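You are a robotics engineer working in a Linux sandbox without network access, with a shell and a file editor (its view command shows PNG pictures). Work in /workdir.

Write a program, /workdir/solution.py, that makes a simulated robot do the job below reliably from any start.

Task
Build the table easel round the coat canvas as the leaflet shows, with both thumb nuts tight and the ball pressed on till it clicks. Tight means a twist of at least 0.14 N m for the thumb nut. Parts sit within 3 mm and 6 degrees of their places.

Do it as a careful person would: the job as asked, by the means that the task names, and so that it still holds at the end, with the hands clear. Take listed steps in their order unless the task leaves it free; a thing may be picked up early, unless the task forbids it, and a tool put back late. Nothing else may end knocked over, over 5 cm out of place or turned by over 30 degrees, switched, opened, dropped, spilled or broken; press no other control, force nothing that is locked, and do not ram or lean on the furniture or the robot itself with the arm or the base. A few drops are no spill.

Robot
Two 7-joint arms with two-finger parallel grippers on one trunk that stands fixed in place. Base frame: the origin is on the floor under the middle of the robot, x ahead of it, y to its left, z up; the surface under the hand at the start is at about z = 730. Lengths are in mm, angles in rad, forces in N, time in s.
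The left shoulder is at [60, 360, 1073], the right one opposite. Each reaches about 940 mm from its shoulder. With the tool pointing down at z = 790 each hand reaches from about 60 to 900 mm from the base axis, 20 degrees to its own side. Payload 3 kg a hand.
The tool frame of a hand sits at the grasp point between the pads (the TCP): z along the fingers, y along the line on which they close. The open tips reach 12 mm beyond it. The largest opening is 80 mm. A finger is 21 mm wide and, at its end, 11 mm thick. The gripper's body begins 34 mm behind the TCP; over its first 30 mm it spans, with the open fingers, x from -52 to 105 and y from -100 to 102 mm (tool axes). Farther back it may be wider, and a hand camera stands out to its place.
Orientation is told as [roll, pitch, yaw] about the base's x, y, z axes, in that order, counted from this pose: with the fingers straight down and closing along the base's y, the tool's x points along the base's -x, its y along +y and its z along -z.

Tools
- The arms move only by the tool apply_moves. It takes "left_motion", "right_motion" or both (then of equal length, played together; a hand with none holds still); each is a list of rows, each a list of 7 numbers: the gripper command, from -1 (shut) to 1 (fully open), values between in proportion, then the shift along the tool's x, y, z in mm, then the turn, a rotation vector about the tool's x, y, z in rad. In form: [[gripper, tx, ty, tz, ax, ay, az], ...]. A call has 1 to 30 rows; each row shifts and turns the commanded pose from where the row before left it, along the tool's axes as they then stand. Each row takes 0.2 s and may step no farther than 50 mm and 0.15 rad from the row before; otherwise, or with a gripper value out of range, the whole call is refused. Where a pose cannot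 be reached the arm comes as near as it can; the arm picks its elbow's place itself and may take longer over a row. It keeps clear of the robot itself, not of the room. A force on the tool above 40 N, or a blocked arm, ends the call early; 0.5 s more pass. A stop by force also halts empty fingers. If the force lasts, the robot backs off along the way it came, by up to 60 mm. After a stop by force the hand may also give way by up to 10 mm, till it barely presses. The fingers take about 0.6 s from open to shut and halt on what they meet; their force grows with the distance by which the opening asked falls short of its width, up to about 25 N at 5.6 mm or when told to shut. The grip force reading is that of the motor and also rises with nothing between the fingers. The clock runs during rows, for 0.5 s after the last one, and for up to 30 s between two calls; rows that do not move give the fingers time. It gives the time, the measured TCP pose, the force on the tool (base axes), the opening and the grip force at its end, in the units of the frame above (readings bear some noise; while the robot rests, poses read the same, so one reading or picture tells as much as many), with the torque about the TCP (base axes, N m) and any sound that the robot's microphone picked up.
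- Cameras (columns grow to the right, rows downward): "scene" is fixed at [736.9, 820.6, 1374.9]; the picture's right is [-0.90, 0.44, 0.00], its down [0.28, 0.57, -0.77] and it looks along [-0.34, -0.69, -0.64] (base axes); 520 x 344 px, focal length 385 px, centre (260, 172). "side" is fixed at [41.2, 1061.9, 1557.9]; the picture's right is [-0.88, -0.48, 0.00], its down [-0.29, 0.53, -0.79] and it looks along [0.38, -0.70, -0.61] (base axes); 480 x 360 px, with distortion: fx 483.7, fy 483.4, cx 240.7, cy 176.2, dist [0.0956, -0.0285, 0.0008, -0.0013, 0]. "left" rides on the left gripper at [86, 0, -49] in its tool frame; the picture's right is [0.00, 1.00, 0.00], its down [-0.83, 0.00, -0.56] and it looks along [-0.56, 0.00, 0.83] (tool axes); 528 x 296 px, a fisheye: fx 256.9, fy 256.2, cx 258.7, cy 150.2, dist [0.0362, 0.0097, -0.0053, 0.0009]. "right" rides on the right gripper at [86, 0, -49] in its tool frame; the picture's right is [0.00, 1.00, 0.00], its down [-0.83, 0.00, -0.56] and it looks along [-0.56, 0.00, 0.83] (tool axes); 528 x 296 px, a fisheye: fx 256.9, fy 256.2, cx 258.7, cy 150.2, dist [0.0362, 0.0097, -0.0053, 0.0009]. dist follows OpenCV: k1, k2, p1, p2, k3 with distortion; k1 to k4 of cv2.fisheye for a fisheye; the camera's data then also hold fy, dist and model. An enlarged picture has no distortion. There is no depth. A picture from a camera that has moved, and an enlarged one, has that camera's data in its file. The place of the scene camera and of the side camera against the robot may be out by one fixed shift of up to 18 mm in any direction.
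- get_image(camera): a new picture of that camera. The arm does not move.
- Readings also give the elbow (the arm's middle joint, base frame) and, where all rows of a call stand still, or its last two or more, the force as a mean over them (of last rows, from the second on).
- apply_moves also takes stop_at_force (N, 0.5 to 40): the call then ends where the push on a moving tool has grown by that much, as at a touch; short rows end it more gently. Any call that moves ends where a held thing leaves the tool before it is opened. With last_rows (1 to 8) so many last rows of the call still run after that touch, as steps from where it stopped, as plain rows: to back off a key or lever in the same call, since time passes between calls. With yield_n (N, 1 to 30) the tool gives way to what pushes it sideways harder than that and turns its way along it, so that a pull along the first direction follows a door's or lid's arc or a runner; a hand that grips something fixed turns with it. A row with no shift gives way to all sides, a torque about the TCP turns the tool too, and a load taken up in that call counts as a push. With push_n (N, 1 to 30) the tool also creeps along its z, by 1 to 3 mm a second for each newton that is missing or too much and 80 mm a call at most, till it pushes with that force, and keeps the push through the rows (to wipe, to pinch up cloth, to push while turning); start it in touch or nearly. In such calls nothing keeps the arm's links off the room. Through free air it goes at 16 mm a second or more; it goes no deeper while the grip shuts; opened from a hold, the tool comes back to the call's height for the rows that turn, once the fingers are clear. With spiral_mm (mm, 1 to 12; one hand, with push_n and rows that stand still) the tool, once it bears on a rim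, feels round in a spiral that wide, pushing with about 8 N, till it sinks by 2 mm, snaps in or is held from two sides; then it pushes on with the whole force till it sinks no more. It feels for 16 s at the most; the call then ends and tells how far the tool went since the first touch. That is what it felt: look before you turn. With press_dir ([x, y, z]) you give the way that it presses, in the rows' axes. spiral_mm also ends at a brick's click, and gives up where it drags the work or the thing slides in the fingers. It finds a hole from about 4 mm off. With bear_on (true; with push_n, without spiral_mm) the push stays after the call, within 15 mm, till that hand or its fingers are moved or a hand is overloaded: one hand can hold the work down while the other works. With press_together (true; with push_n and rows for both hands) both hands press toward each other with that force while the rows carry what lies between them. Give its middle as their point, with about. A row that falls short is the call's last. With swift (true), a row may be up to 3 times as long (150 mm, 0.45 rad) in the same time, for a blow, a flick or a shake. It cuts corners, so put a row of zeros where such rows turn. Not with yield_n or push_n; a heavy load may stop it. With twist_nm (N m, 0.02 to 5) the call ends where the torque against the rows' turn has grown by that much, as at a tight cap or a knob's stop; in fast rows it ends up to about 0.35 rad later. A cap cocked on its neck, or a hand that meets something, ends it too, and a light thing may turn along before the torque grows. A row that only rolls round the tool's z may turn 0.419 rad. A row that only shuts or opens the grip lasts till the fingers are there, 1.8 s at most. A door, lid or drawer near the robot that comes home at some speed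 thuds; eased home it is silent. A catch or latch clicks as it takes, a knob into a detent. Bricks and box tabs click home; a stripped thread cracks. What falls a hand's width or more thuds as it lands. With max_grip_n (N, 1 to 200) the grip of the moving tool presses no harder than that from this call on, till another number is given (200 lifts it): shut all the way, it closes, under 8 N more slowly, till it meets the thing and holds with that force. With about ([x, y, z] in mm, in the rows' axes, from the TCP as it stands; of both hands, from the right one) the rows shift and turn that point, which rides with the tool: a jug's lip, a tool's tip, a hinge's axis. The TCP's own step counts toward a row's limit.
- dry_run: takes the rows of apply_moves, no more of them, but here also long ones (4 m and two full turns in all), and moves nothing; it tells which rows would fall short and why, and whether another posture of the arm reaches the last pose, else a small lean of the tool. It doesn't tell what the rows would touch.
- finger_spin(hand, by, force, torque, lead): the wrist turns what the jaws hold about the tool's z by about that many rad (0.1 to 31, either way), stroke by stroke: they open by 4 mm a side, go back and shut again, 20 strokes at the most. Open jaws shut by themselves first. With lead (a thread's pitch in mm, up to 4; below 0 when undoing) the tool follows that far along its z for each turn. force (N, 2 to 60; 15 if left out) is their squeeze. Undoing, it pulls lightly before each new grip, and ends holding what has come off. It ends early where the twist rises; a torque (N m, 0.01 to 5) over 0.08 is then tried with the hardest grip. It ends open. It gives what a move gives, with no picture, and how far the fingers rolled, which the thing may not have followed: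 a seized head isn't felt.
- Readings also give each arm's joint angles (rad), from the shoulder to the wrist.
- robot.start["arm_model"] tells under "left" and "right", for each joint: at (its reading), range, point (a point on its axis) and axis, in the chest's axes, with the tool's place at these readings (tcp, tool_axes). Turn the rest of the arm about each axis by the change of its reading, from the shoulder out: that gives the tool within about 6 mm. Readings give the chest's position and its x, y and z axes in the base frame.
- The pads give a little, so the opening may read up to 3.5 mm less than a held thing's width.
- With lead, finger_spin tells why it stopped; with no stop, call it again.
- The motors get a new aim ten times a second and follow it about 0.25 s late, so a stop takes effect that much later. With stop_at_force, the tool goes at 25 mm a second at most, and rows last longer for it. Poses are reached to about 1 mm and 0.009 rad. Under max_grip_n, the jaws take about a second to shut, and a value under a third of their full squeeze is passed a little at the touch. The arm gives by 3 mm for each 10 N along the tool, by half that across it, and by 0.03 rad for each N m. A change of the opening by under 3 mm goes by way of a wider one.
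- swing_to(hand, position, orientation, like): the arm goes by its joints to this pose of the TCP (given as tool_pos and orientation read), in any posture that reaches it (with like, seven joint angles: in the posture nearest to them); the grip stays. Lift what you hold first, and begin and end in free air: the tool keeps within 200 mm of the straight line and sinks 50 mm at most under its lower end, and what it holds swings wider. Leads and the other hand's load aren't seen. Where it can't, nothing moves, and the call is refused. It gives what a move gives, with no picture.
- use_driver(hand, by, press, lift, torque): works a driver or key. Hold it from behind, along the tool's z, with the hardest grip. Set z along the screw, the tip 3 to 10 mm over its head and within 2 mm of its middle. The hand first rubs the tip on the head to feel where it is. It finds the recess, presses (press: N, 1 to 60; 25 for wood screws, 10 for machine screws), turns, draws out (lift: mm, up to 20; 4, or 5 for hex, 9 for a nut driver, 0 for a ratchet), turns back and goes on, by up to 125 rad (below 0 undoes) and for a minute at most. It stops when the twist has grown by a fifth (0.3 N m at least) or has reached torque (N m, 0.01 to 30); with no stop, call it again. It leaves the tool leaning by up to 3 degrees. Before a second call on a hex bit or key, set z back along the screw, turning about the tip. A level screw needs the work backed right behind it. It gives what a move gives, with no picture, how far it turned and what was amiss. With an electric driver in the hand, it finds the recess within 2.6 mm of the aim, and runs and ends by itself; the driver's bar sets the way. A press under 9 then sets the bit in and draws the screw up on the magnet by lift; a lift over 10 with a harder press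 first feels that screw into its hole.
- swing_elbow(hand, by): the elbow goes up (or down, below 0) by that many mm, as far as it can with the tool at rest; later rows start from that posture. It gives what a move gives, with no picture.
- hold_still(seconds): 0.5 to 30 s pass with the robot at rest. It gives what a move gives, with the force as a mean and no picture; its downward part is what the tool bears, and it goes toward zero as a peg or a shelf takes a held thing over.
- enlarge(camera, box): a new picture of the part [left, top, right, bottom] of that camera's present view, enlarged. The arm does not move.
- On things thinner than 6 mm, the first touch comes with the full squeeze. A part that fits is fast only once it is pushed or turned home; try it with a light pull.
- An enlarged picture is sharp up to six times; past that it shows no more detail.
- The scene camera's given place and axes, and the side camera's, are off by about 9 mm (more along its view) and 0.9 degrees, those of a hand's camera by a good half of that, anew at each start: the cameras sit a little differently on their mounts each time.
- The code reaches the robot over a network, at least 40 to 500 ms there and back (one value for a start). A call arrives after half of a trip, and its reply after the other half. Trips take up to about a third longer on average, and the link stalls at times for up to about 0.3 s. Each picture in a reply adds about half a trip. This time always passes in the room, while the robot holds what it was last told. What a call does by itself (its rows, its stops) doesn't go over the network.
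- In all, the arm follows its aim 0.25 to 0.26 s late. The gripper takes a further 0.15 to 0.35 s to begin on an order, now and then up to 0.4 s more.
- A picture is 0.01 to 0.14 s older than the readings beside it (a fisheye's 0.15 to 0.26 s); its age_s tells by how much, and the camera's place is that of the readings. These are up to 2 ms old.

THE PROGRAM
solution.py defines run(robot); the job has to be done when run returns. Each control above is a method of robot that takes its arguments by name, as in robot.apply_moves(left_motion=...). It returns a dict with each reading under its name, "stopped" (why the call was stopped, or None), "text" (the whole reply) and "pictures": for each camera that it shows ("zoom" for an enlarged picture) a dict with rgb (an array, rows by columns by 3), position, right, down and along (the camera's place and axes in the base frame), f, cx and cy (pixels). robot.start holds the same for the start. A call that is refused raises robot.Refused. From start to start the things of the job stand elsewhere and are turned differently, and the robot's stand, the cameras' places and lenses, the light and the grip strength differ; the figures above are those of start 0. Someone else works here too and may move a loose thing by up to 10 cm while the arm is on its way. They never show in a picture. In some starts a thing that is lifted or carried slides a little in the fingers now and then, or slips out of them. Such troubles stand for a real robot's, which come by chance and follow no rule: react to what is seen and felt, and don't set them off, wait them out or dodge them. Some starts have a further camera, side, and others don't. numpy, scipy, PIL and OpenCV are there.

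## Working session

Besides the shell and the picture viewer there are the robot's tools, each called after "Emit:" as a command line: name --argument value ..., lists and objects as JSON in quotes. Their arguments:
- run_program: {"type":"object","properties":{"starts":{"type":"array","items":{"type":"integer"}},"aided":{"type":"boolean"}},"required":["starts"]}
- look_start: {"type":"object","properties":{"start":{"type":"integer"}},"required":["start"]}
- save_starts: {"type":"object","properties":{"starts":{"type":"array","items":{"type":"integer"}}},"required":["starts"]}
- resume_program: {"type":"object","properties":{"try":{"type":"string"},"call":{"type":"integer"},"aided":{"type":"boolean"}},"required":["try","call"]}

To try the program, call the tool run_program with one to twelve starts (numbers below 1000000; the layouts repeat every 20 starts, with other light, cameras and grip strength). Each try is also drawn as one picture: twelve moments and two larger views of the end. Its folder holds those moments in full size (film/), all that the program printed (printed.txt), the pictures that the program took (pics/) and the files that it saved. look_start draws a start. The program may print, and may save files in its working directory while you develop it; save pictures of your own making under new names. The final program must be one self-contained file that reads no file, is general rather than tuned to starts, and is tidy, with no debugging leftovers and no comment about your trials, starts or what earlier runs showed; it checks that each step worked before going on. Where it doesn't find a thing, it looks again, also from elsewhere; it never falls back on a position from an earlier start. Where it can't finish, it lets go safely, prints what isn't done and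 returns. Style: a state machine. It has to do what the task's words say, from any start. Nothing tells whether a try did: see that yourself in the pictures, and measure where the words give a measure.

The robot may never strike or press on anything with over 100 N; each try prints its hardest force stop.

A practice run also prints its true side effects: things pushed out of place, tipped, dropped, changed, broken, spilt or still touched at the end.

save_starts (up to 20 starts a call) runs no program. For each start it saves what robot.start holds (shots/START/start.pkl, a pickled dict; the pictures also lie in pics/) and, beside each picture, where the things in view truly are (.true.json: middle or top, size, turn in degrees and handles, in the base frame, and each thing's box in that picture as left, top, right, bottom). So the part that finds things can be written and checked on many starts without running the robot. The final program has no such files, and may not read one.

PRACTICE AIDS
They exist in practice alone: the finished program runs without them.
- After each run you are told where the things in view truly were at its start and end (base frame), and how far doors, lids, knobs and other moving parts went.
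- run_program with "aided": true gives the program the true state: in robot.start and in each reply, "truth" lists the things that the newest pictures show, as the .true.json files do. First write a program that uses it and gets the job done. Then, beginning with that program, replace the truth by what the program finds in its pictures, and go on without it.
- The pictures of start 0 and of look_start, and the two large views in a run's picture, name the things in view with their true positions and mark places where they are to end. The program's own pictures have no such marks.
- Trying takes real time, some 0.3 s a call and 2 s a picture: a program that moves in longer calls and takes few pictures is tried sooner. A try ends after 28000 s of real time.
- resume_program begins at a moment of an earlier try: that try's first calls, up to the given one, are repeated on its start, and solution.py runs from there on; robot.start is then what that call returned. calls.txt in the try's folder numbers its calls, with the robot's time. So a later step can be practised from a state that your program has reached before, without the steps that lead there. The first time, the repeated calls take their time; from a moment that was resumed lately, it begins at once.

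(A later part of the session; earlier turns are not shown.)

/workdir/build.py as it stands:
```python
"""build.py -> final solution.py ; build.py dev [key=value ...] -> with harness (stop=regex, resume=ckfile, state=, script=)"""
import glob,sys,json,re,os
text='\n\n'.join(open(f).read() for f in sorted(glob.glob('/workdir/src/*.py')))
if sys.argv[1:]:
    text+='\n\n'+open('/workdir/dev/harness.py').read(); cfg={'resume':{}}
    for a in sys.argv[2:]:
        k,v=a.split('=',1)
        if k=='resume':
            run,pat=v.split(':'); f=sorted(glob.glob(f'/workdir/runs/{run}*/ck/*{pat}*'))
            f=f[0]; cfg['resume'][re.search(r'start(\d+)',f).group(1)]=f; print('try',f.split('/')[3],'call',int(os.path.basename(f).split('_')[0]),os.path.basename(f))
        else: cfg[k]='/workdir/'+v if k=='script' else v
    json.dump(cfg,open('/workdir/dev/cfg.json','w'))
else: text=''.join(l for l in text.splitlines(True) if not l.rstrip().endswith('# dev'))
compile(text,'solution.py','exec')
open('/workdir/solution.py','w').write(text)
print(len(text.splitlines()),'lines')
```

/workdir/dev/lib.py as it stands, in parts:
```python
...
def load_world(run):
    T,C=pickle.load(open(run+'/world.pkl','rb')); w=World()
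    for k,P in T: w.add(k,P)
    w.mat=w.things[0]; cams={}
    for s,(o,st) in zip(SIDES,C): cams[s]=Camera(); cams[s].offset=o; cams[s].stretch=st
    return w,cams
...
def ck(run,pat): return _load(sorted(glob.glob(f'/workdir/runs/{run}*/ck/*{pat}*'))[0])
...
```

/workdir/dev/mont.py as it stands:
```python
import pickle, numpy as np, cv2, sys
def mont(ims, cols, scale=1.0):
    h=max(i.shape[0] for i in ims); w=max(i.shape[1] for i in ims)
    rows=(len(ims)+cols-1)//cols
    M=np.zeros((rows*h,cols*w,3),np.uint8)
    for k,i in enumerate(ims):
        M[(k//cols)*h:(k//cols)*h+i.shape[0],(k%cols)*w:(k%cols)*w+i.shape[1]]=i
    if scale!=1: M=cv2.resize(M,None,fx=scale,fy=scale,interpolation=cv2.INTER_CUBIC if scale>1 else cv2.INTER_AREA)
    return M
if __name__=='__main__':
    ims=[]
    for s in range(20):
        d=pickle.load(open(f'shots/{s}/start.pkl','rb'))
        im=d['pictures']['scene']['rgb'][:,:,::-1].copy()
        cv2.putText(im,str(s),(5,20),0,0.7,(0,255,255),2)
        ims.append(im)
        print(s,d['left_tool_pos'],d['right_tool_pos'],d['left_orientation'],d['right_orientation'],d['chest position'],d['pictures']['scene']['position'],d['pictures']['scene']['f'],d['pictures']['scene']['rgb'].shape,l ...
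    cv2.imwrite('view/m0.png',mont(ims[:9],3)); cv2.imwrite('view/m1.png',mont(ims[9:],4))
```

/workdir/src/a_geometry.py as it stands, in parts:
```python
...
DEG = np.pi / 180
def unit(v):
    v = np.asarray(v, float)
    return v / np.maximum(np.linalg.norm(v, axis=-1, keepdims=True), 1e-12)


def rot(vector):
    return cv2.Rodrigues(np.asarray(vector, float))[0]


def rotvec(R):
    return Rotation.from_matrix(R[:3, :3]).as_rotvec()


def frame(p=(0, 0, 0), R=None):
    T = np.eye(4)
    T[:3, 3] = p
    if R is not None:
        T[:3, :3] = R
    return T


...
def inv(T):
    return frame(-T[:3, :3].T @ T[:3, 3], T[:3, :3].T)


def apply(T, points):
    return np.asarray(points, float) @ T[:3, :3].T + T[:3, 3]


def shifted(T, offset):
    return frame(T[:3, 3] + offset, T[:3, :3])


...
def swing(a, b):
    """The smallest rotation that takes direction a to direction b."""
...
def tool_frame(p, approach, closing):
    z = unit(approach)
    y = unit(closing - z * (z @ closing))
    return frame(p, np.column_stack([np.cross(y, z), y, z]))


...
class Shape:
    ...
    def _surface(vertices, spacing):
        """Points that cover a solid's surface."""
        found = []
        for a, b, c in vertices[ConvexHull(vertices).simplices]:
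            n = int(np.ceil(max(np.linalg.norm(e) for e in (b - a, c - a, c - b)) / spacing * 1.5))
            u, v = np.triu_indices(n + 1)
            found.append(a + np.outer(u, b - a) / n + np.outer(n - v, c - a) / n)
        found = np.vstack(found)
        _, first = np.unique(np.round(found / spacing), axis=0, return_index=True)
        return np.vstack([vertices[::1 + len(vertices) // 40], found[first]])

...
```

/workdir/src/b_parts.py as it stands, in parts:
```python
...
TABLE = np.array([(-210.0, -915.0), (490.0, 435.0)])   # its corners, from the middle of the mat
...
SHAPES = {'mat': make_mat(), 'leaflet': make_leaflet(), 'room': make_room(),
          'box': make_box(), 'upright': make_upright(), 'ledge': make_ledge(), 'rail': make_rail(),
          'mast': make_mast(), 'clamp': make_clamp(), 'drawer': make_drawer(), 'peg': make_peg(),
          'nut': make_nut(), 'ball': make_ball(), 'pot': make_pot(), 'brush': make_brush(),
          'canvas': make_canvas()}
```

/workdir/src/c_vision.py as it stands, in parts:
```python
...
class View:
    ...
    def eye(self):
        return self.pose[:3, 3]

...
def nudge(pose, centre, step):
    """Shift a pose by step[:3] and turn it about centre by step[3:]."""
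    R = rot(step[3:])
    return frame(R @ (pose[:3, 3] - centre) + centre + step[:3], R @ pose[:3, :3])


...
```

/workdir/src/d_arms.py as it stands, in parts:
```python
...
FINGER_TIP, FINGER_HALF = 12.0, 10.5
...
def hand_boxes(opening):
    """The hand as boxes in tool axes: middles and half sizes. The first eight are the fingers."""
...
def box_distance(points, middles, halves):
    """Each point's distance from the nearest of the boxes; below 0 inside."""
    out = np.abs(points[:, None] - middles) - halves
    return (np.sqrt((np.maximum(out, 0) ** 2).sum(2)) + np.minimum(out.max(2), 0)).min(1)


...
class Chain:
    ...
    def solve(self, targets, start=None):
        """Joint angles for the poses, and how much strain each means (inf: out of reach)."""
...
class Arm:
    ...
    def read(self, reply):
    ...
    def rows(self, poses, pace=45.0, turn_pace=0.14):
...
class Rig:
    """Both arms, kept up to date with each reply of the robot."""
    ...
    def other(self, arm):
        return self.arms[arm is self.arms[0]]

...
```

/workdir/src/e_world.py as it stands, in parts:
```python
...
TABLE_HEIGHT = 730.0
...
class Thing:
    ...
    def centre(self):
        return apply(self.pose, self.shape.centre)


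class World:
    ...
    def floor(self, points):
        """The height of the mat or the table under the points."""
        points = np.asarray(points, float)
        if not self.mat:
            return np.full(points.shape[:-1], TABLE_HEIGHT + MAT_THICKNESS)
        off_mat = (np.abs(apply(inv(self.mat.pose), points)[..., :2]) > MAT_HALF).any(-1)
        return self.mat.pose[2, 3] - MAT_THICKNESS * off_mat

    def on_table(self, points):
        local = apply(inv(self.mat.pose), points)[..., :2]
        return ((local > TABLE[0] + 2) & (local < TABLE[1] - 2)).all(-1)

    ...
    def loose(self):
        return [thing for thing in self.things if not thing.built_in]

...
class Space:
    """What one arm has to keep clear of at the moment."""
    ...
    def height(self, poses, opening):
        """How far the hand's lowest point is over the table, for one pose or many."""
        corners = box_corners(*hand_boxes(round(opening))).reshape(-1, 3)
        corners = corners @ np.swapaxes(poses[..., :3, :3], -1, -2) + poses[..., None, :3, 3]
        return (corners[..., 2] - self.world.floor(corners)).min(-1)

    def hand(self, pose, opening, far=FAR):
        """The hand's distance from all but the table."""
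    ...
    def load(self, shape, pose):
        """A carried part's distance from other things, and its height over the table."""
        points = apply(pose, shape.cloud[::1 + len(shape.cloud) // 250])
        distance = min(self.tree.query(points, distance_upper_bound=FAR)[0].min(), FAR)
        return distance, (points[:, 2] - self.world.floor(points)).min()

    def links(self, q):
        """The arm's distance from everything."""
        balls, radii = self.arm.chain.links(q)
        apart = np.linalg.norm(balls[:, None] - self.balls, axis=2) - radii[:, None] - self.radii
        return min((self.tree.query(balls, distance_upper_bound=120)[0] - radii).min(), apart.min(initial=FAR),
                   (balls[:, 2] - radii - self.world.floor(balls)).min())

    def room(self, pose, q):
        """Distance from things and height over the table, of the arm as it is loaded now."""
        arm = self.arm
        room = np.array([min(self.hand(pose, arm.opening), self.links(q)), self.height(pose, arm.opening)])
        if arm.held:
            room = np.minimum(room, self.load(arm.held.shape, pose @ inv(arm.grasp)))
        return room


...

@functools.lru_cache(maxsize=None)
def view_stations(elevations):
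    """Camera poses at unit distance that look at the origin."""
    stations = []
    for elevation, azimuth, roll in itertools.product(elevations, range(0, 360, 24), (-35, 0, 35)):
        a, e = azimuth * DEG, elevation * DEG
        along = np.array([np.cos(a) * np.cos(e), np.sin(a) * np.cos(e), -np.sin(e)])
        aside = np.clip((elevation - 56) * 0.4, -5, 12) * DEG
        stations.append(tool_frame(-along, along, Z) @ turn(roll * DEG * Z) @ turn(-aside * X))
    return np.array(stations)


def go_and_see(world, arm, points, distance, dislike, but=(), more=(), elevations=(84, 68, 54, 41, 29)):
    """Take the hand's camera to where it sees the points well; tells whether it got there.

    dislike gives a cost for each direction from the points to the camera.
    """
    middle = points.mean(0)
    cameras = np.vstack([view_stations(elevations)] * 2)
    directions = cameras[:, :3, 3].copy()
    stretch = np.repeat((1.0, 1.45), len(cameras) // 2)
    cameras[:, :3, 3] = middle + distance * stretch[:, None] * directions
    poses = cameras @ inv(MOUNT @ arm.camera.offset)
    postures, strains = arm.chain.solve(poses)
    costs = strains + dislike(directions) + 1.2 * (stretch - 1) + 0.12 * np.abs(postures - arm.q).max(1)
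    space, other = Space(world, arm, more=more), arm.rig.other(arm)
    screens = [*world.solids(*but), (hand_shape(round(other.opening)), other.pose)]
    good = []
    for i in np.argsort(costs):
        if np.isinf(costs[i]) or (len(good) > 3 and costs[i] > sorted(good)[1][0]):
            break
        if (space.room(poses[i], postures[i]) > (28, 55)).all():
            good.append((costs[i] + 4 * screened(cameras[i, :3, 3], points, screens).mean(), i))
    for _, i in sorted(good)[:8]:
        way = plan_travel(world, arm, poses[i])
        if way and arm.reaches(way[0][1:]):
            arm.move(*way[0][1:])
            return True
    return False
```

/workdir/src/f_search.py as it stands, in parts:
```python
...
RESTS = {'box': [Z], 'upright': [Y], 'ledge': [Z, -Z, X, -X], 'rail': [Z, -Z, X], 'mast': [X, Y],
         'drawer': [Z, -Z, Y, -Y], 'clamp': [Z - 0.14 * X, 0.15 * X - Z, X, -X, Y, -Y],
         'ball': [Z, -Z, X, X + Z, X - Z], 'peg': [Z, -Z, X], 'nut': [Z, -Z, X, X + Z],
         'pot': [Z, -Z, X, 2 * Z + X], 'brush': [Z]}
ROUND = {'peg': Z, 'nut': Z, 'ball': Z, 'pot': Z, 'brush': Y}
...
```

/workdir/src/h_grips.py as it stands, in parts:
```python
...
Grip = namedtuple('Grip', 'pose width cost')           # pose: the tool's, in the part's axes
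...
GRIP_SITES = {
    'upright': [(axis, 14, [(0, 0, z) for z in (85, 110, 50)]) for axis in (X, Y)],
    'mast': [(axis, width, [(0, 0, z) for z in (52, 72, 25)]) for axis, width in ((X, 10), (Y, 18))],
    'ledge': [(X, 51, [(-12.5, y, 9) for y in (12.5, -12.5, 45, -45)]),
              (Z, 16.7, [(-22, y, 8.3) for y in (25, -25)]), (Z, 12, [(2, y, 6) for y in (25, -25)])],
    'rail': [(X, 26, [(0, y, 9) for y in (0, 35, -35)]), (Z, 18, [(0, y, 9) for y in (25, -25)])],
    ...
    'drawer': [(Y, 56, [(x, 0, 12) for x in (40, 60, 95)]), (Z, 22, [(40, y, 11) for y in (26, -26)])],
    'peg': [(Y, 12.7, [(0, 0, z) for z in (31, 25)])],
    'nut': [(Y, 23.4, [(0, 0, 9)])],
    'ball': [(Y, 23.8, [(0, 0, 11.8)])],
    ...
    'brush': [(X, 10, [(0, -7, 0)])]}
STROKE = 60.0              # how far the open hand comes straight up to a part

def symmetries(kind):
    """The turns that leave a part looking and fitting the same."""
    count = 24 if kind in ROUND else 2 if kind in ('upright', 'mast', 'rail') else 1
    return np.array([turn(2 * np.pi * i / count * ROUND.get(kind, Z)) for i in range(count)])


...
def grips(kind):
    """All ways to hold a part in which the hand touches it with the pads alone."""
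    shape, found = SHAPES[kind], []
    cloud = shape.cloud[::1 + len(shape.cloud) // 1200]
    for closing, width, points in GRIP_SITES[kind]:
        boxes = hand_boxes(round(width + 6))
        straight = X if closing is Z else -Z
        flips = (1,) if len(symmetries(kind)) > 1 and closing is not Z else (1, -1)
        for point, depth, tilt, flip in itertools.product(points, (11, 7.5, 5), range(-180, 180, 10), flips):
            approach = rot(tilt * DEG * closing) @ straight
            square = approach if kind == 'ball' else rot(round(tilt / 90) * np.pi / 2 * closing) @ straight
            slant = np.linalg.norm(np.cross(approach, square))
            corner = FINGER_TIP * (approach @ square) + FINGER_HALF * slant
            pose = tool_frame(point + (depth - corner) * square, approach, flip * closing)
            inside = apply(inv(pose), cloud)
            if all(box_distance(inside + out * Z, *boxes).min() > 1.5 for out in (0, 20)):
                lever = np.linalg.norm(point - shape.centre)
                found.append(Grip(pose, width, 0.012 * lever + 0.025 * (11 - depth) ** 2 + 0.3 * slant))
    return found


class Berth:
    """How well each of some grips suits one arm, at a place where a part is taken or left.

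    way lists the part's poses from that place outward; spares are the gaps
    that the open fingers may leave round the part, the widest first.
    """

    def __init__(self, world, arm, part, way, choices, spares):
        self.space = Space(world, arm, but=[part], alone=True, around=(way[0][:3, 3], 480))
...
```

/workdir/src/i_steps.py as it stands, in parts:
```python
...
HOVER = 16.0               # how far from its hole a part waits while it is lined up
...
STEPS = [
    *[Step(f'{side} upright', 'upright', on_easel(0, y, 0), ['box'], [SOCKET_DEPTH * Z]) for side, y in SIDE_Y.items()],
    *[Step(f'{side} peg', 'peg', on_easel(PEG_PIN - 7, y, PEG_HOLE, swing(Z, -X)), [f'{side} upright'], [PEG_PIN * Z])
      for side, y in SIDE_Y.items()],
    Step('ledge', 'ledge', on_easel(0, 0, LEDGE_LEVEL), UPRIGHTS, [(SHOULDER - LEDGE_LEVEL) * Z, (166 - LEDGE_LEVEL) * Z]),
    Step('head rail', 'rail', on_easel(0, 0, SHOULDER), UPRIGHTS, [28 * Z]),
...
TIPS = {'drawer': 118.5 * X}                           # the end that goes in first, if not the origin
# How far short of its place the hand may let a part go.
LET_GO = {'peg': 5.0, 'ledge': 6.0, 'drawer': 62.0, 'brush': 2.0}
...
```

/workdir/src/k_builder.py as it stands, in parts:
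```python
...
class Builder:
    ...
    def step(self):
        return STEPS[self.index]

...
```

View /workdir/start0/pics/000_scene.png

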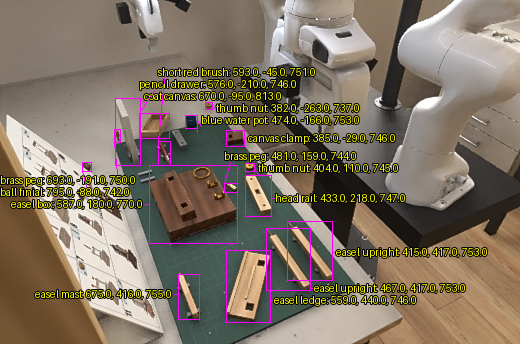

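```bash
cd /workdir; cat runs/*/replies.txt | grep -i -E "sound|heard|thud|click" | head -3 | cut -c1-600; grep -h "stop" runs/016_start0/replies.txt | grep -i "stopped" | head -2 | cut -c1-900; ls runs/016_start0 runs/016_start0/ck; python3 - <<'E'
exec(open('/workdir/dev/lib.py').read())
for k in GRIP_SITES:
    t=time.time(); print(k,len(grips(k)),round(time.time()-t,1),end='; ')
print(); print(pickle.load(open('shots/0/start.pkl','rb')).keys())
E
```

```text
98 apply_moves {'left_motion': '14 rows', 'stop_at_force': 12} clock: 151.8 | left_tool_pos: [626.9, 130.5, 863.7] | left_orientation: [1.553, 1.426, 3.124] | left_ft_force: [0.4, 0.5, 1.3] | left_moment: [0.01, 0.01, -0.02] | left_opening: 13.4 | left_grip_force: 24.9 | right_tool_pos: [746.8, 19.9, 1033.9] | right_orientation: [-0.543, -0.244, 2.997] | right_ft_force: [-0.5, 1.1, -0.3] | right_moment: [0.01, 0.03, 0.01] | right_opening: 80.0 | right_grip_force: 0.0 | left joints allow a turn about the tool's z of: [4.189, -1.396] | stopped in row 14 (left hand): the force on the tool changed by as much as was asked; the commanded pose now lies on the row's line, as far along as the tool got
134 apply_moves {'left_motion': '14 rows', 'stop_at_force': 12} clock: 219.3 | left_tool_pos: [625.6, 233.5, 864.0] | left_orientation: [-0.276, -1.03, -1.33] | left_ft_force: [0.7, -0.5, 0.6] | left_moment: [0.0, 0.0, 0.0] | left_opening: 13.3 | left_grip_force: 25.1 | right_tool_pos: [693.1, 83.1, 1033.2] | right_orientation: [-0.545, -0.249, 2.578] | right_ft_force: [0.6, -0.2, 0.0] | right_moment: [0.0, 0.03, -0.01] | right_opening: 80.0 | right_grip_force: 0.1 | left joints allow a turn about the tool's z of: [1.222, -4.363] | stopped in row 14 (left hand): the force on the tool changed by as much as was asked; the commanded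 pose now lies on the row's line, as far along as the tool got
runs/016_start0:
calls.txt
ck
film
film.png
log.txt
pics
printed.txt
replies.txt
snap
solution.py

runs/016_start0/ck:
0068_right_upright_FIND.pkl
0077_right_upright_PICK.pkl
0085_right_upright_CARRY.pkl
0086_right_upright_ALIGN.pkl
0095_right_upright_INSERT.pkl
0098_right_upright_RELEASE.pkl
0100_right_upright_VERIFY.pkl
0103_left_upright_FIND.pkl
0103_right_upright_NEXT_STEP.pkl
0112_left_upright_PICK.pkl
0121_left_upright_CARRY.pkl
0122_left_upright_ALIGN.pkl
0131_left_upright_INSERT.pkl
0134_left_upright_RELEASE.pkl
0136_left_upright_VERIFY.pkl
0139_left_upright_NEXT_STEP.pkl
0139_right_peg_FIND.pkl
0148_right_peg_GIVE_UP.pkl
0148_right_peg_RECOVER.pkl
upright 312 1.5; mast 453 1.1; ledge 742 4.7; rail 446 1.8; clamp 580 2.2; canvas 372 3.0; drawer 515 3.0; peg 216 0.2; nut 108 0.1; ball 108 0.1; pot 108 0.2; brush 64 0.1; 
dict_keys(['stopped', 'text', 'clock', 'left_tool_pos', 'left_orientation', 'left_ft_force', 'left_moment', 'left_opening', 'left_grip_force', 'left_joint angles', 'left_elbow', 'right_tool_pos', 'right_orientation', 'right_ft_force', 'right_moment', 'right_opening', 'right_grip_force', 'right_joint angles', 'right_elbow', 'chest position', 'chest axes', 'pictures', 'arm_model'])
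```

```bash
cd /workdir; python3 - <<'E'
s=open('src/h_grips.py').read()
head=s[:s.index('class Berth:')]
head=head.replace("""    'peg': [(Y, 12.7, [(0, 0, z) for z in (31, 25)])],
    'nut': [(Y, 23.4, [(0, 0, 9)])],""","""    'peg': [(Y, 12.7, [(0, 0, z) for z in (31, 25)])],
    'nut': [(Y, 23.4, [(0, 0, 9)]), (Z, 14, [(0, 0, 7)])],""")
head=head.replace("""STROKE = 60.0 ""","""# Where the fingertips may push a part home.
PUSH_SITES = {'upright': [(0, 0, 166)], 'peg': [(0, 0, 39)], 'ledge': [(2, 0, 12)], 'mast': [(0, 0, 98)],
              'rail': [(0, y, 18) for y in (20, -20)], 'clamp': [(-8, y, 16) for y in (20, -20)],
              'ball': [(0, 0, 23.7)], 'drawer': [(-14, 0, 11)], 'pot': [(0, y, 30) for y in (16, -16)]}
STROKE = 60.0 """)
head=head.replace("count = 24 if kind in ROUND else 2","count = 36 if kind == 'brush' else 24 if kind in ROUND else 2")
head=head.replace("""@functools.lru_cache(maxsize=None)
def grips(kind):""","""def stands_clear(kind, pose, opening, outs):
    \"\"\"Whether the hand misses a part when it is drawn back from a pose by each of the distances.\"\"\"
    cloud = SHAPES[kind].cloud
    cloud = apply(inv(pose), cloud[::1 + len(cloud) // 1200])
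    return all(box_distance(cloud + out, *hand_boxes(round(opening))).min() > 1.5 for out in outs)


@functools.lru_cache(maxsize=None)
def grips(kind):""")
head=head.replace("""    shape, found = SHAPES[kind], []
    cloud = shape.cloud[::1 + len(shape.cloud) // 1200]
    for closing, width, points in GRIP_SITES[kind]:
        boxes = hand_boxes(round(width + 6))
""","""    found = []
    for closing, width, points in GRIP_SITES[kind]:
""")
head=head.replace("""            inside = apply(inv(pose), cloud)
            if all(box_distance(inside + out * Z, *boxes).min() > 1.5 for out in (0, 20)):
                lever = np.linalg.norm(point - shape.centre)
""","""            if stands_clear(kind, pose, width + 6, (0 * Z, 20 * Z)):
                lever = np.linalg.norm(point - SHAPES[kind].centre)
""")
head=head.replace("Whether the hand misses a part when it is drawn back from a pose by each of the distances.","Whether the hand at a pose misses a part that is shifted by each of outs, in tool axes.")
head=head.replace("""        flips = (1,) if len(symmetries(kind)) > 1 and closing is not Z else (1, -1)
        for point, depth, tilt, flip in itertools.product(points, (11, 7.5, 5), range(-180, 180, 10), flips):
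""","""        flips = (1,) if len(symmetries(kind)) > 1 and closing is not Z else (1, -1)
        tilts = range(-40, 41, 10) if kind in ROUND and closing is Z else range(-180, 180, 10)
        for point, depth, tilt, flip in itertools.product(points, (11, 7.5, 5), tilts, flips):
""")
tail='''@functools.lru_cache(maxsize=None)
def pokes(kind):
    """Poses in which the shut fingers' tips, or an edge of them, bear on a part to push it home."""
    found, inward = [], X if kind == 'drawer' else -Z
    spins = (0,) if kind in ROUND else range(0, 360, 30)
    tilts = (0,) if kind == 'ball' else range(-70, 71, 10)
    for point, spin, tilt in itertools.product(PUSH_SITES.get(kind, ()), spins, tilts):
        closing = rot(spin * DEG * inward) @ Y
        pose = tool_frame(point, rot(tilt * DEG * closing) @ inward, closing)
        local = inward @ pose[:3, :3]
        pose = pose @ frame((-FINGER_HALF * np.sign(local[0].round(3)), 0, -FINGER_TIP))
        if stands_clear(kind, pose, 0, (2.5 * local, 12 * local)):
            found.append(Grip(pose, 0.0, 0.5 * abs(local[0])))
    return found


# One arm's use of a grip at a place: the cost so far, the tool's pose there, how wide the fingers
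# open, at which pose of the way they let go, and the use that this one follows.
Option = namedtuple('Option', 'cost arm grip tool opening stop before', defaults=[None] * 4)


def fresh_options(arms, choices):
    return [Option(grip.cost, arm, grip) for arm in arms for grip in choices]


def cheapest_first(options):
    return sorted(options, key=lambda option: option.cost)


class Berth:
    """A place where a part is taken or left.

    way lists the part's poses from that place outward, and it may be let go at any of the first
    `stops` of them. spares are the gaps that the open fingers may leave round it, the widest first.
    """

    def __init__(self, world, rig, part, way, spares, stops=1, suits=lambda grip: True):
        self.space = Space(world, rig.arms[0], but=[part], alone=True, around=(way[0][:3, 3], 480))
        self.way, self.spares, self.stops, self.suits = np.array(way), spares, stops, suits
        self.turns = symmetries(part.kind)
        self.rated = {}

    def room(self, poses, opening):
        """The least clearance of the hand along some poses, told up to 8 mm."""
        free = min(8, self.space.height(poses[0], opening) + 3)
        for pose in poses:
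            if free > 1.2:
                free = min(free, self.space.hand(pose, opening, 8))
        return free

    def rate(self, hold, width):
        """The cost of cramped room for a hold, how wide to open the fingers, and where."""
        key = hold.tobytes(), width
        if key not in self.rated:
            best, carried, closed = (np.inf, None, None), self.way @ hold, 8
            for stop in reversed(range(self.stops)):
                closed = min(closed, self.room(carried[stop:None if stop == self.stops - 1 else stop + 1], width))
                stroke = [carried[stop] @ frame(-out * Z) for out in (0, 14, 34, STROKE)]
                for spare in self.spares if closed > 1.2 else ():
                    free = min(closed, self.room(stroke, width + spare))
                    cost = ((8 - free) / 5) ** 2 + 0.05 * (self.spares[0] - spare) + 0.3 * stop
                    if free > 1.2 and cost < best[0]:
                        best = cost, min(width + spare, 80), stop
                    if free == closed:
                        break
            self.rated[key] = best
        return self.rated[key]

    def usable(self, grip):
        """The grip under those turns of the part that keep the hand above the table."""
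        holds = self.turns @ grip.pose
        tools = self.way[self.stops - 1] @ holds
        return holds[(tools[:, 2, 2] < 0.3) & (self.space.height(tools, grip.width + self.spares[-1]) > 1.2)]

    def extend(self, options, most=None):
        """The options, or the cheapest of them, carried on to this place as far as they can be."""
        usable = ((option, self.usable(option.grip)) for option in cheapest_first(options) if self.suits(option.grip))
        usable = list(itertools.islice(((option, holds) for option, holds in usable if len(holds)), most))
        found = []
        for arm in dict.fromkeys(option.arm for option, _ in usable):
            own = [(option, holds) for option, holds in usable if option.arm is arm]
            stack = np.concatenate([holds for _, holds in own])
            near, strains = arm.chain.solve(self.way[0] @ stack)
            far, more = arm.chain.solve(self.way[-1] @ stack, near)
            strains, end = np.maximum(strains, more), 0
            for option, holds in own:
                best, limit, end = None, option.cost + 6, end + len(holds)
                for i in end - len(holds) + np.argsort(strains[end - len(holds):end]):
                    if option.cost + strains[i] > limit - 0.1:
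                        break
                    cost, opening, stop = self.rate(stack[i], option.grip.width)
                    cost += option.cost + strains[i]
                    if cost < limit and min(self.space.links(q, arm) for q in (near[i], far[i])) > 10:
                        best = Option(cost, arm, option.grip, self.way[0] @ stack[i], opening, stop, option)
                        limit = cost
                found += [best] if best else []
        return cheapest_first(found)


def table_berth(world, rig, part, pose):
    return Berth(world, rig, part, [shifted(pose, lift * Z) for lift in (0, 15, 35, 60)], (16, 11, 7))


# ---------------------------------------------------------------------------
# Changing the grip: from hand to hand, or by way of the table
# ---------------------------------------------------------------------------

PASSING_SPARE = 12.0
# The ways in which a part stays lying when it is put down.
STEADY_RESTS = {**{kind: ups[:1] for kind, ups in RESTS.items()}, 'canvas': [], 'upright': [Y, X], 'mast': [X, Y],
                'rail': [Z, X], 'peg': [X], 'nut': [Z, -Z]}


def hands_apart(poses, opening, other_opening):
    """The gap between a hand and another at each of some poses in its axes."""
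    (middles, halves), (others, other_halves) = hand_boxes(round(opening)), hand_boxes(round(other_opening))
    theirs = poses[:, :3, :3].transpose(0, 2, 1)
    crossed = unit(np.cross(np.eye(3)[:, None], theirs[:, None]).reshape(-1, 9, 3))
    axes = np.concatenate([np.broadcast_to(np.eye(3), theirs.shape), theirs, crossed], 1).transpose(0, 2, 1)
    centres = (others @ theirs + poses[:, None, :3, 3]) @ axes
    extents = (halves @ np.abs(axes))[:, :, None] + (other_halves @ np.abs(theirs @ axes))[:, None]
    return (np.abs((middles @ axes)[:, :, None] - centres[:, None]) - extents).max(3).min((1, 2))


def plan_hand_over(kind, holds, leaves):
    """Ways for the other hand to take over a held part, the cheapest first; tool is its pose in the giver's axes."""
    pairs = [(hold, leave) for hold in holds[:60] for leave in [x for x in leaves if x.arm is not hold.arm][:80]]
    if not pairs:
        return []
    turns = symmetries(kind)
    poses = np.concatenate([inv(hold.grip.pose) @ turns @ leave.grip.pose for hold, leave in pairs])
    costs = np.repeat([hold.cost + leave.cost for hold, leave in pairs], len(turns)) + 0.6 * (1 + poses[:, 2, 2])
    widths = np.repeat([(hold.grip.width, leave.grip.width) for hold, leave in pairs], len(turns), 0)
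    order, found = np.array([i for i in np.argsort(costs) if poses[i, 2, 2] < 0.2][:20000]), []
    for chunk in np.split(order, range(400, len(order), 400)):
        if not len(chunk) or (len(found) > 8 and costs[chunk[0]] > cheapest_first(found)[0].cost):
            break
        for giving, taking in np.unique(widths[chunk], axis=0):
            these = chunk[(widths[chunk] == (giving, taking)).all(1)]
            free = np.minimum(hands_apart(poses[these], giving, taking) + 1.5, 8)
            these, free = these[free > 2.7], free[free > 2.7]
            for back in (frame(-out * Z) for out in (0, 15, 40) if len(these)):
                free = np.minimum(free, hands_apart(poses[these] @ back, giving, taking + PASSING_SPARE))
                free = np.minimum(free, hands_apart(inv(back) @ poses[these], giving + PASSING_SPARE, taking))
            for i, room in zip(these[free > 2.5], free[free > 2.5]):
                hold, leave = pairs[i // len(turns)]
                found.append(Option(costs[i] + ((8 - room) / 5) ** 2, leave.arm, leave.grip, poses[i],
                                    leave.grip.width + PASSING_SPARE, 0, hold))
    return cheapest_first(found)


def meetings(world, giver, passing):
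    """Poses for the giving hand, low over the table, that leave both arms at ease; the best first."""
    taker, wrists = giver.rig.other(giver), unit(Z - passing.tool[:3, 2])
    spots = np.array(list(itertools.product((400, 470, 540, 610), range(-240, 241, 120), (930, 1020, 1130))), float)
    spots = spots[world.on_table(spots - 30 * X)]
    space = Space(world, giver, alone=True)
    room = space.tree.query(spots, distance_upper_bound=170)[0]
    spots = spots[np.argsort(np.abs(spots - (470, 0, 930)) @ (1, 0.6, 1) + 8 * (170 - np.minimum(room, 170)))[:8]]
    turns = [rot(yaw * Z) @ rot(roll * DEG * Y) @ swing(wrists, -giver.outward)
             for yaw in (0, -0.5, 0.5) for roll in range(0, 360, 15)]
    poses = np.array([frame(spot, R) for spot in spots for R in turns])
    (mine, strains), (theirs, more) = giver.chain.solve(poses), taker.chain.solve(poses @ passing.tool)
    costs = strains + more + 0.003 * (poses[:, 2, 3] - 930)
    for i in np.argsort(costs)[:60]:
        hands = [(poses[i], giver, mine[i]), (poses[i] @ passing.tool, taker, theirs[i])]
        if costs[i] < 6 and all(min(space.links(q, arm), space.height(pose, 80), space.hand(pose, 80),
                                    space.hand(pose @ frame(-STROKE * Z), 80)) > 25 for pose, arm, q in hands):
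            yield poses[i]


def free_spots(world, rig, part):
    """Up to three places on the table with room round them, well within the arms' reach."""
    inset = 70 + part.shape.radius
    xs, ys = (np.arange(low + inset, high - inset, 20) for low, high in TABLE.T)
    spots = apply(world.mat.pose, list(itertools.product(xs, ys, [0])))
    spots[:, 2] = world.floor(spots)
    cloud = Space(world, rig.arms[0], but=[part], alone=True).cloud
    low, tall = (cKDTree(points[:, :2]).query(spots[:, :2])[0]
                 for points in (cloud, cloud[cloud[:, 2] > world.mat.pose[2, 3] + 30]))
    reach = np.min([np.linalg.norm((spots - arm.chain.points[1])[:, :2], axis=1) for arm in rig.arms], 0)
    merit = (np.minimum(low - part.shape.radius, 45) + 0.35 * np.minimum(tall, 190) + (spots[:, 2] - TABLE_HEIGHT)
             - 0.25 * np.maximum(np.abs(reach - 520) - 70, 0) - 0.02 * np.abs(spots[:, 1]))
    merit[low < part.shape.radius + 4] = -np.inf
    for _ in range(3):
        if np.isfinite(merit.max()):
            yield spots[merit.argmax()]
            merit[np.linalg.norm(spots - spots[merit.argmax()], axis=1) < 130] = -np.inf


def resting(kind, up, yaw, spot):
    """The pose of a part that lies on a spot with one of its directions up."""
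    shape = SHAPES[kind]
    pose = frame(R=rot(yaw * Z) @ swing(up, Z)) @ frame(-shape.centre)
    return shifted(pose, spot - apply(pose, shape.vertices)[:, 2].min() * Z)


def plan_stopover(world, rig, part, holds, leaves):
    """Ways to put a held part down where it can be taken anew, the cheapest first."""
    found = []
    for spot in free_spots(world, rig, part):
        for up in STEADY_RESTS[part.kind]:
            upright = part.kind in ROUND and abs(up @ ROUND[part.kind]) > 0.99
            for yaw in np.linspace(0, 2 * np.pi, 1 if upright else 8, endpoint=False):
                berth = table_berth(world, rig, part, resting(part.kind, up, yaw, spot))
                for put in berth.extend(holds, 8)[:1]:
                    onward = min([option.cost for option in berth.extend(leaves, 10)], default=7)
                    found.append(put._replace(cost=put.cost + onward))
    return cheapest_first(found)


Route = namedtuple('Route', 'by option')               # by: 'direct', 'hand_over' or 'stopover'


def plan_route(world, rig, part, holds, berth):
    """The best way to go on toward a berth from any of some holds on a part, or None."""
    direct = berth.extend(holds)
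    routes = [(option.cost, Route('direct', option)) for option in direct[:1]]
    if holds and (not direct or direct[0].cost > holds[0].cost + 4.5):
        leaves = berth.extend(fresh_options(rig.arms, grips(part.kind)))
        routes += [(option.cost + 2.5, Route('stopover', option))
                   for option in plan_stopover(world, rig, part, holds, leaves)[:1]]
        routes += [(option.cost + 3.5, Route('hand_over', option))
                   for option in plan_hand_over(part.kind, holds, leaves)[:8]
                   if next(meetings(world, option.before.arm, option), None) is not None][:1]
    return min(routes, key=lambda entry: entry[0], default=(0, None))[1]
'''
open('src/h_grips.py','w').write(head+tail)

s=open('src/e_world.py').read()
s=s.replace('''    def links(self, q):
        """The arm's distance from everything."""
        balls, radii = self.arm.chain.links(q)''','''    def links(self, q, arm):
        """An arm's distance from everything."""
        balls, radii = arm.chain.links(q)''').replace("self.links(q))","self.links(q, arm))")
open('src/e_world.py','w').write(s)

s=open('src/i_steps.py').read()
s=s[:s.index('# How far short')]+'''# How far short of its place the hand may let a part go, if not at the place itself.
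LET_GO = {'peg': (0, 4, 8), 'ledge': (9, 14), 'drawer': (62, 75), 'brush': (0, 2, 4, 6)}
PLACES = {'box': np.eye(4), **{step.name: step.place for step in STEPS}}


def offsets_in(step):
    """A part's offsets from its place: where the hand may let it go, and on out to where it waits."""
    offsets = [short * unit(step.way[0]) for short in LET_GO.get(step.kind, (0,))]
    stops = [offsets[-1], *step.way]
    stops.append(stops[-1] + HOVER * unit(stops[-1] - stops[-2]))
    for a, b in zip(stops, stops[1:]):
        offsets += list(np.linspace(a, b, int(np.linalg.norm(b - a) / 18) + 2)[1:])
    return offsets


def along_thread(grip):
    return grip.pose[2, 2] < -0.996 and np.hypot(*grip.pose[:2, 3]) < 4


def easel_berth(world, rig, part, step, place):
    """Where a step's part is built in. A nut has to be held along its thread."""
    return Berth(world, rig, part, [place @ frame(offset) for offset in offsets_in(step)], (10, 6),
                 len(LET_GO.get(step.kind, (0,))), lambda grip: step.kind != 'nut' or along_thread(grip))
'''
open('src/i_steps.py','w').write(s)
E
cat > dev/t_plan.py <<'E'
exec(open('/workdir/dev/lib.py').read())
cv2.setNumThreads(1)
class FakeRobot:
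    def __init__(s,st): s.start=pickle.load(open(f'/workdir/shots/{st}/start.pkl','rb'))
def flat(w,part):
    if part.kind=='canvas': return
    up=part.pose[2,:3]
    c=[u for u in (*np.eye(3),*-np.eye(3)) if u@up>0.96] 
    if c and part.kind!='clamp':
        T=nudge(part.pose,part.centre,np.r_[0,0,0,rotvec(swing(part.pose[:3,:3]@c[0],Z))])
        p=apply(T,part.shape.vertices); lift=(p[:,2]-w.floor(p)).min()
        part.pose=shifted(T,-lift*Z) if lift<4 else T
def show(w,rig,box,only=None):
    for st in STEPS:
        parts=[t for t in w.loose() if t.kind==st.kind]; place=box.pose@st.place
        if not parts: print('  no',st.kind); continue
        part=min(parts,key=lambda t:np.linalg.norm(t.centre-place[:3,3])); flat(w,part)
        if not only or st.kind in only:
            G=grips(st.kind); t1=time.time()
            takes=table_berth(w,rig,part,part.pose).extend(fresh_options(rig.arms,G)); t2=time.time()
            r=plan_route(w,rig,part,takes,easel_berth(w,rig,part,st,place))
            if r:
                L=r.option; p=L.before
                print(f'  {st.name:15s} {len(takes):3d} {t2-t1:.0f}+{time.time()-t2:.0f}s {r.by[:4]} {p.arm.side[0]} {p.cost:.1f}/{L.cost:.1f} at',p.grip.pose[:3,3].round(0),'z',p.tool[:3,2].round(1),'-> z',L.tool[:3,2].round(1),'x',L.tool[:3,0].round(1),L.stop,flush=True)
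            else: print(f'  {st.name:15s} {len(takes)} {time.time()-t1:.1f}s NONE',part.pose[:3,2],flush=True)
        part.pose=place; part.built_in=True
if __name__=='__main__':
  for s in sys.argv[1:]:
    if ':' in s:
        b=ck(*s.split(':')); w,rig,box=b.world,b.rig,b.scout.box
    else: w,cams=load_world(f'runs/009_start{s}'); rig=Rig(FakeRobot(s)); box=[t for t in w.things if t.kind=='box'][0]
    print('start',s,box.pose[:3,3]); show(w,rig,box)
E
time python3 dev/t_plan.py 016:0068
```

```text
start 016:0068 [587.97 179.8  739.01]
  right upright   132 3+1s dire l 0.6/0.8 at [ 0. -1. 85.] z [-0.  0. -1.] -> z [ 0. -1. -0.] x [0.1 0.  1. ] 0
  left upright    137 1+1s dire l 0.3/0.4 at [ 0.  5. 85.] z [ 0.   0.5 -0.9] -> z [-0.1 -0.9 -0.5] x [-0.1  0.5 -0.9] 0
  right peg       0 0.6s NONE [-0.39  0.92 -0.  ]
  left peg         60 7+9s dire r 0.3/0.8 at [ 0.  0. 36.] z [-0.5 -0.  -0.9] -> z [ 0.8  0.  -0.6] x [0.6 0.  0.8] 1
  ledge           121 2+1s dire l 1.1/1.9 at [-12.  12.  16.] z [-0.  0. -1.] -> z [-0.1 -0.  -1. ] x [-0.  1.  0.] 0
  head rail        19 1+0s dire l 1.4/1.5 at [  0. -35.  16.] z [-0.  -0.3 -0.9] -> z [-0.1  0.3 -0.9] x [0.  0.9 0.3] 0
  right thumb nut  52 2+0s dire l 1.1/1.6 at [ 0.  0. 16.] z [ 0.2  0.4 -0.9] -> z [-0.1 -0.  -1. ] x [-0.  1.  0.] 0
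  left thumb nut   32 2+0s dire l 1.0/1.6 at [ 0.  0. 16.] z [ 0. -0. -1.] -> z [-0.1 -0.  -1. ] x [ 1.   0.3 -0.1] 0
  mast            0 0.7s NONE [ 0.01 -1.   -0.  ]
  canvas          414 4+3s dire l 1.0/1.0 at [  0.  34. 142.] z [ 0.  -0.3 -0.9] -> z [-0.1 -0.3 -0.9] x [-0.1  0.9 -0.3] 0
  clamp           110 1+1s dire l 1.0/1.3 at [-13.   0.  18.] z [-0.4  0.1 -0.9] -> z [-0.5 -0.  -0.9] x [ 0.9  0.  -0.5] 0
  ball             21 1+1s dire r 0.3/0.5 at [-2.  0. 16.] z [ 0. -0. -1.] -> z [-0.1  0.3 -0.9] x [-0.  -0.9 -0.3] 0
  drawer          235 2+4s dire r 0.1/0.1 at [40.  0. 13.] z [-0.  0. -1.] -> z [ 0.  0. -1.] x [-1. -0. -0.] 0
  pot              66 2+12s dire r 0.4/0.5 at [ 0.  0. 26.] z [-0.2 -0.  -1. ] -> z [ 0.1  0.1 -1. ] x [-0.7 -0.7 -0.2] 0
  brush            77 2+26s dire r 1.2/3.1 at [ 0. -7. -9.] z [ 0.   0.2 -1. ] -> z [ 0.6  0.2 -0.8] x [ 0.1 -1.  -0.1] 3
real	1m53.026s
user	1m51.887s
sys	0m0.235s
```

```bash
cd /workdir; cat > /tmp/a.py <<'E'
__name__='x'
exec(open('/workdir/dev/t_plan.py').read())
b=ck('016','0068'); w,rig,box=b.world,b.rig,b.scout.box
for t in w.things: print(t.kind,t.centre.round(0),t.pose[2,:3].round(2))
for kind,near in (('mast',0),('peg',np.array([481,159,744]))):
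    part=min([t for t in w.loose() if t.kind==kind],key=lambda t:np.linalg.norm(t.centre-near)); flat(w,part)
    B=table_berth(w,rig,part,part.pose); rows=[]
    for g in grips(kind):
        for h in B.usable(g):
            T=part.pose@h
            if T[2,2]<-0.9:
                d={t.kind:box_distance(apply(inv(T)@t.pose,t.shape.cloud),*hand_boxes(round(g.width+7))).min() for t in w.things if t is not part}
                k=min(d,key=d.get); rows.append((round(d[k],1),k,T[:3,3].round(0),T[:3,2].round(1),B.rate(h,g.width)[0],[round(a.chain.solve(T)[1][0],1) for a in rig.arms]))
    for r in sorted(rows,key=lambda r:-r[0])[:5]: print(r)
E
python3 /tmp/a.py
```

```text
mat [540. 179. 744.] [ 0. -0.  1.]
room [ 586.   46. 1088.] [0. 0. 1.]
leaflet [829. 252. 860.] [-0.  0.  1.]
canvas [671. -94. 809.] [0. 0. 1.]
box [588. 180. 770.] [0. 0. 1.]
ledge [559. 440. 747.] [ 0.02 -0.01  1.  ]
drawer [ 576. -209.  747.] [0.04 0.04 1.  ]
rail [433. 218. 747.] [-0.01  0.    1.  ]
upright [415. 416. 754.] [-0.05 -1.   -0.01]
upright [467. 416. 754.] [-0.01  1.   -0.02]
mast [675. 416. 756.] [-0.02 -1.   -0.01]
clamp [386. -30. 747.] [-0.12 -0.01  0.99]
pot [ 474. -166.  756.] [-0.01 -0.03  1.  ]
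brush [593. -45. 751.] [ 0.   -0.01  1.  ]
nut [ 383. -263.  738.] [0.09 0.05 1.  ]
peg [481. 159. 744.] [ 1.    0.   -0.01]
peg [ 695. -193.  748.] [ 0.1  -0.07  0.99]
nut [405. 110. 750.] [0.44 0.04 0.9 ]
ball [793. -88. 743.] [-0.22  0.2   0.96]
(np.float64(-1.4), 'leaflet', array([675., 393., 764.]), array([-0. ,  0.2, -1. ]), inf, [np.float64(0.0), np.float64(inf)])
(np.float64(-1.5), 'leaflet', array([675., 413., 764.]), array([-0. ,  0.2, -1. ]), inf, [np.float64(0.0), np.float64(inf)])
(np.float64(-1.5), 'leaflet', array([675., 393., 760.]), array([ 0.,  0., -1.]), inf, [np.float64(0.0), np.float64(inf)])
(np.float64(-1.5), 'leaflet', array([675., 393., 763.]), array([ 0.,  0., -1.]), inf, [np.float64(0.0), np.float64(inf)])
(np.float64(-1.5), 'leaflet', array([675., 393., 764.]), array([ 0. , -0.2, -1. ]), inf, [np.float64(0.0), np.float64(inf)])
(np.float64(-4.8), 'box', array([479., 164., 753.]), array([ 0.1, -0.2, -1. ]), inf, [np.float64(0.2), np.float64(0.0)])
(np.float64(-4.8), 'box', array([479., 164., 753.]), array([ 0.1, -0.2, -1. ]), inf, [np.float64(0.2), np.float64(1.2)])
(np.float64(-4.9), 'box', array([477., 169., 751.]), array([ 0., -0., -1.]), inf, [np.float64(0.7), np.float64(0.0)])
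(np.float64(-4.9), 'box', array([477., 169., 751.]), array([ 0., -0., -1.]), inf, [np.float64(0.0), np.float64(0.5)])
(np.float64(-4.9), 'box', array([479., 164., 751.]), array([ 0., -0., -1.]), inf, [np.float64(0.7), np.float64(0.0)])
```

```bash
cd /workdir; python3 - <<'E'
s=open('src/h_grips.py').read()
s=s.replace("""'peg': [(Y, 12.7, [(0, 0, z) for z in (31, 25)])],""","""'peg': [(Y, 12.7, [(0, 0, z) for z in (31, 25)]), (Z, 39, [(0, 0, 19.5)])],""")
s=s.replace("tilts = range(-40, 41, 10) if kind in ROUND and closing is Z","tilts = (0,) if kind in ROUND and closing is Z")
open('src/h_grips.py','w').write(s)
E
python3 build.py dev stop=FIND
```

```text
2272 lines
```

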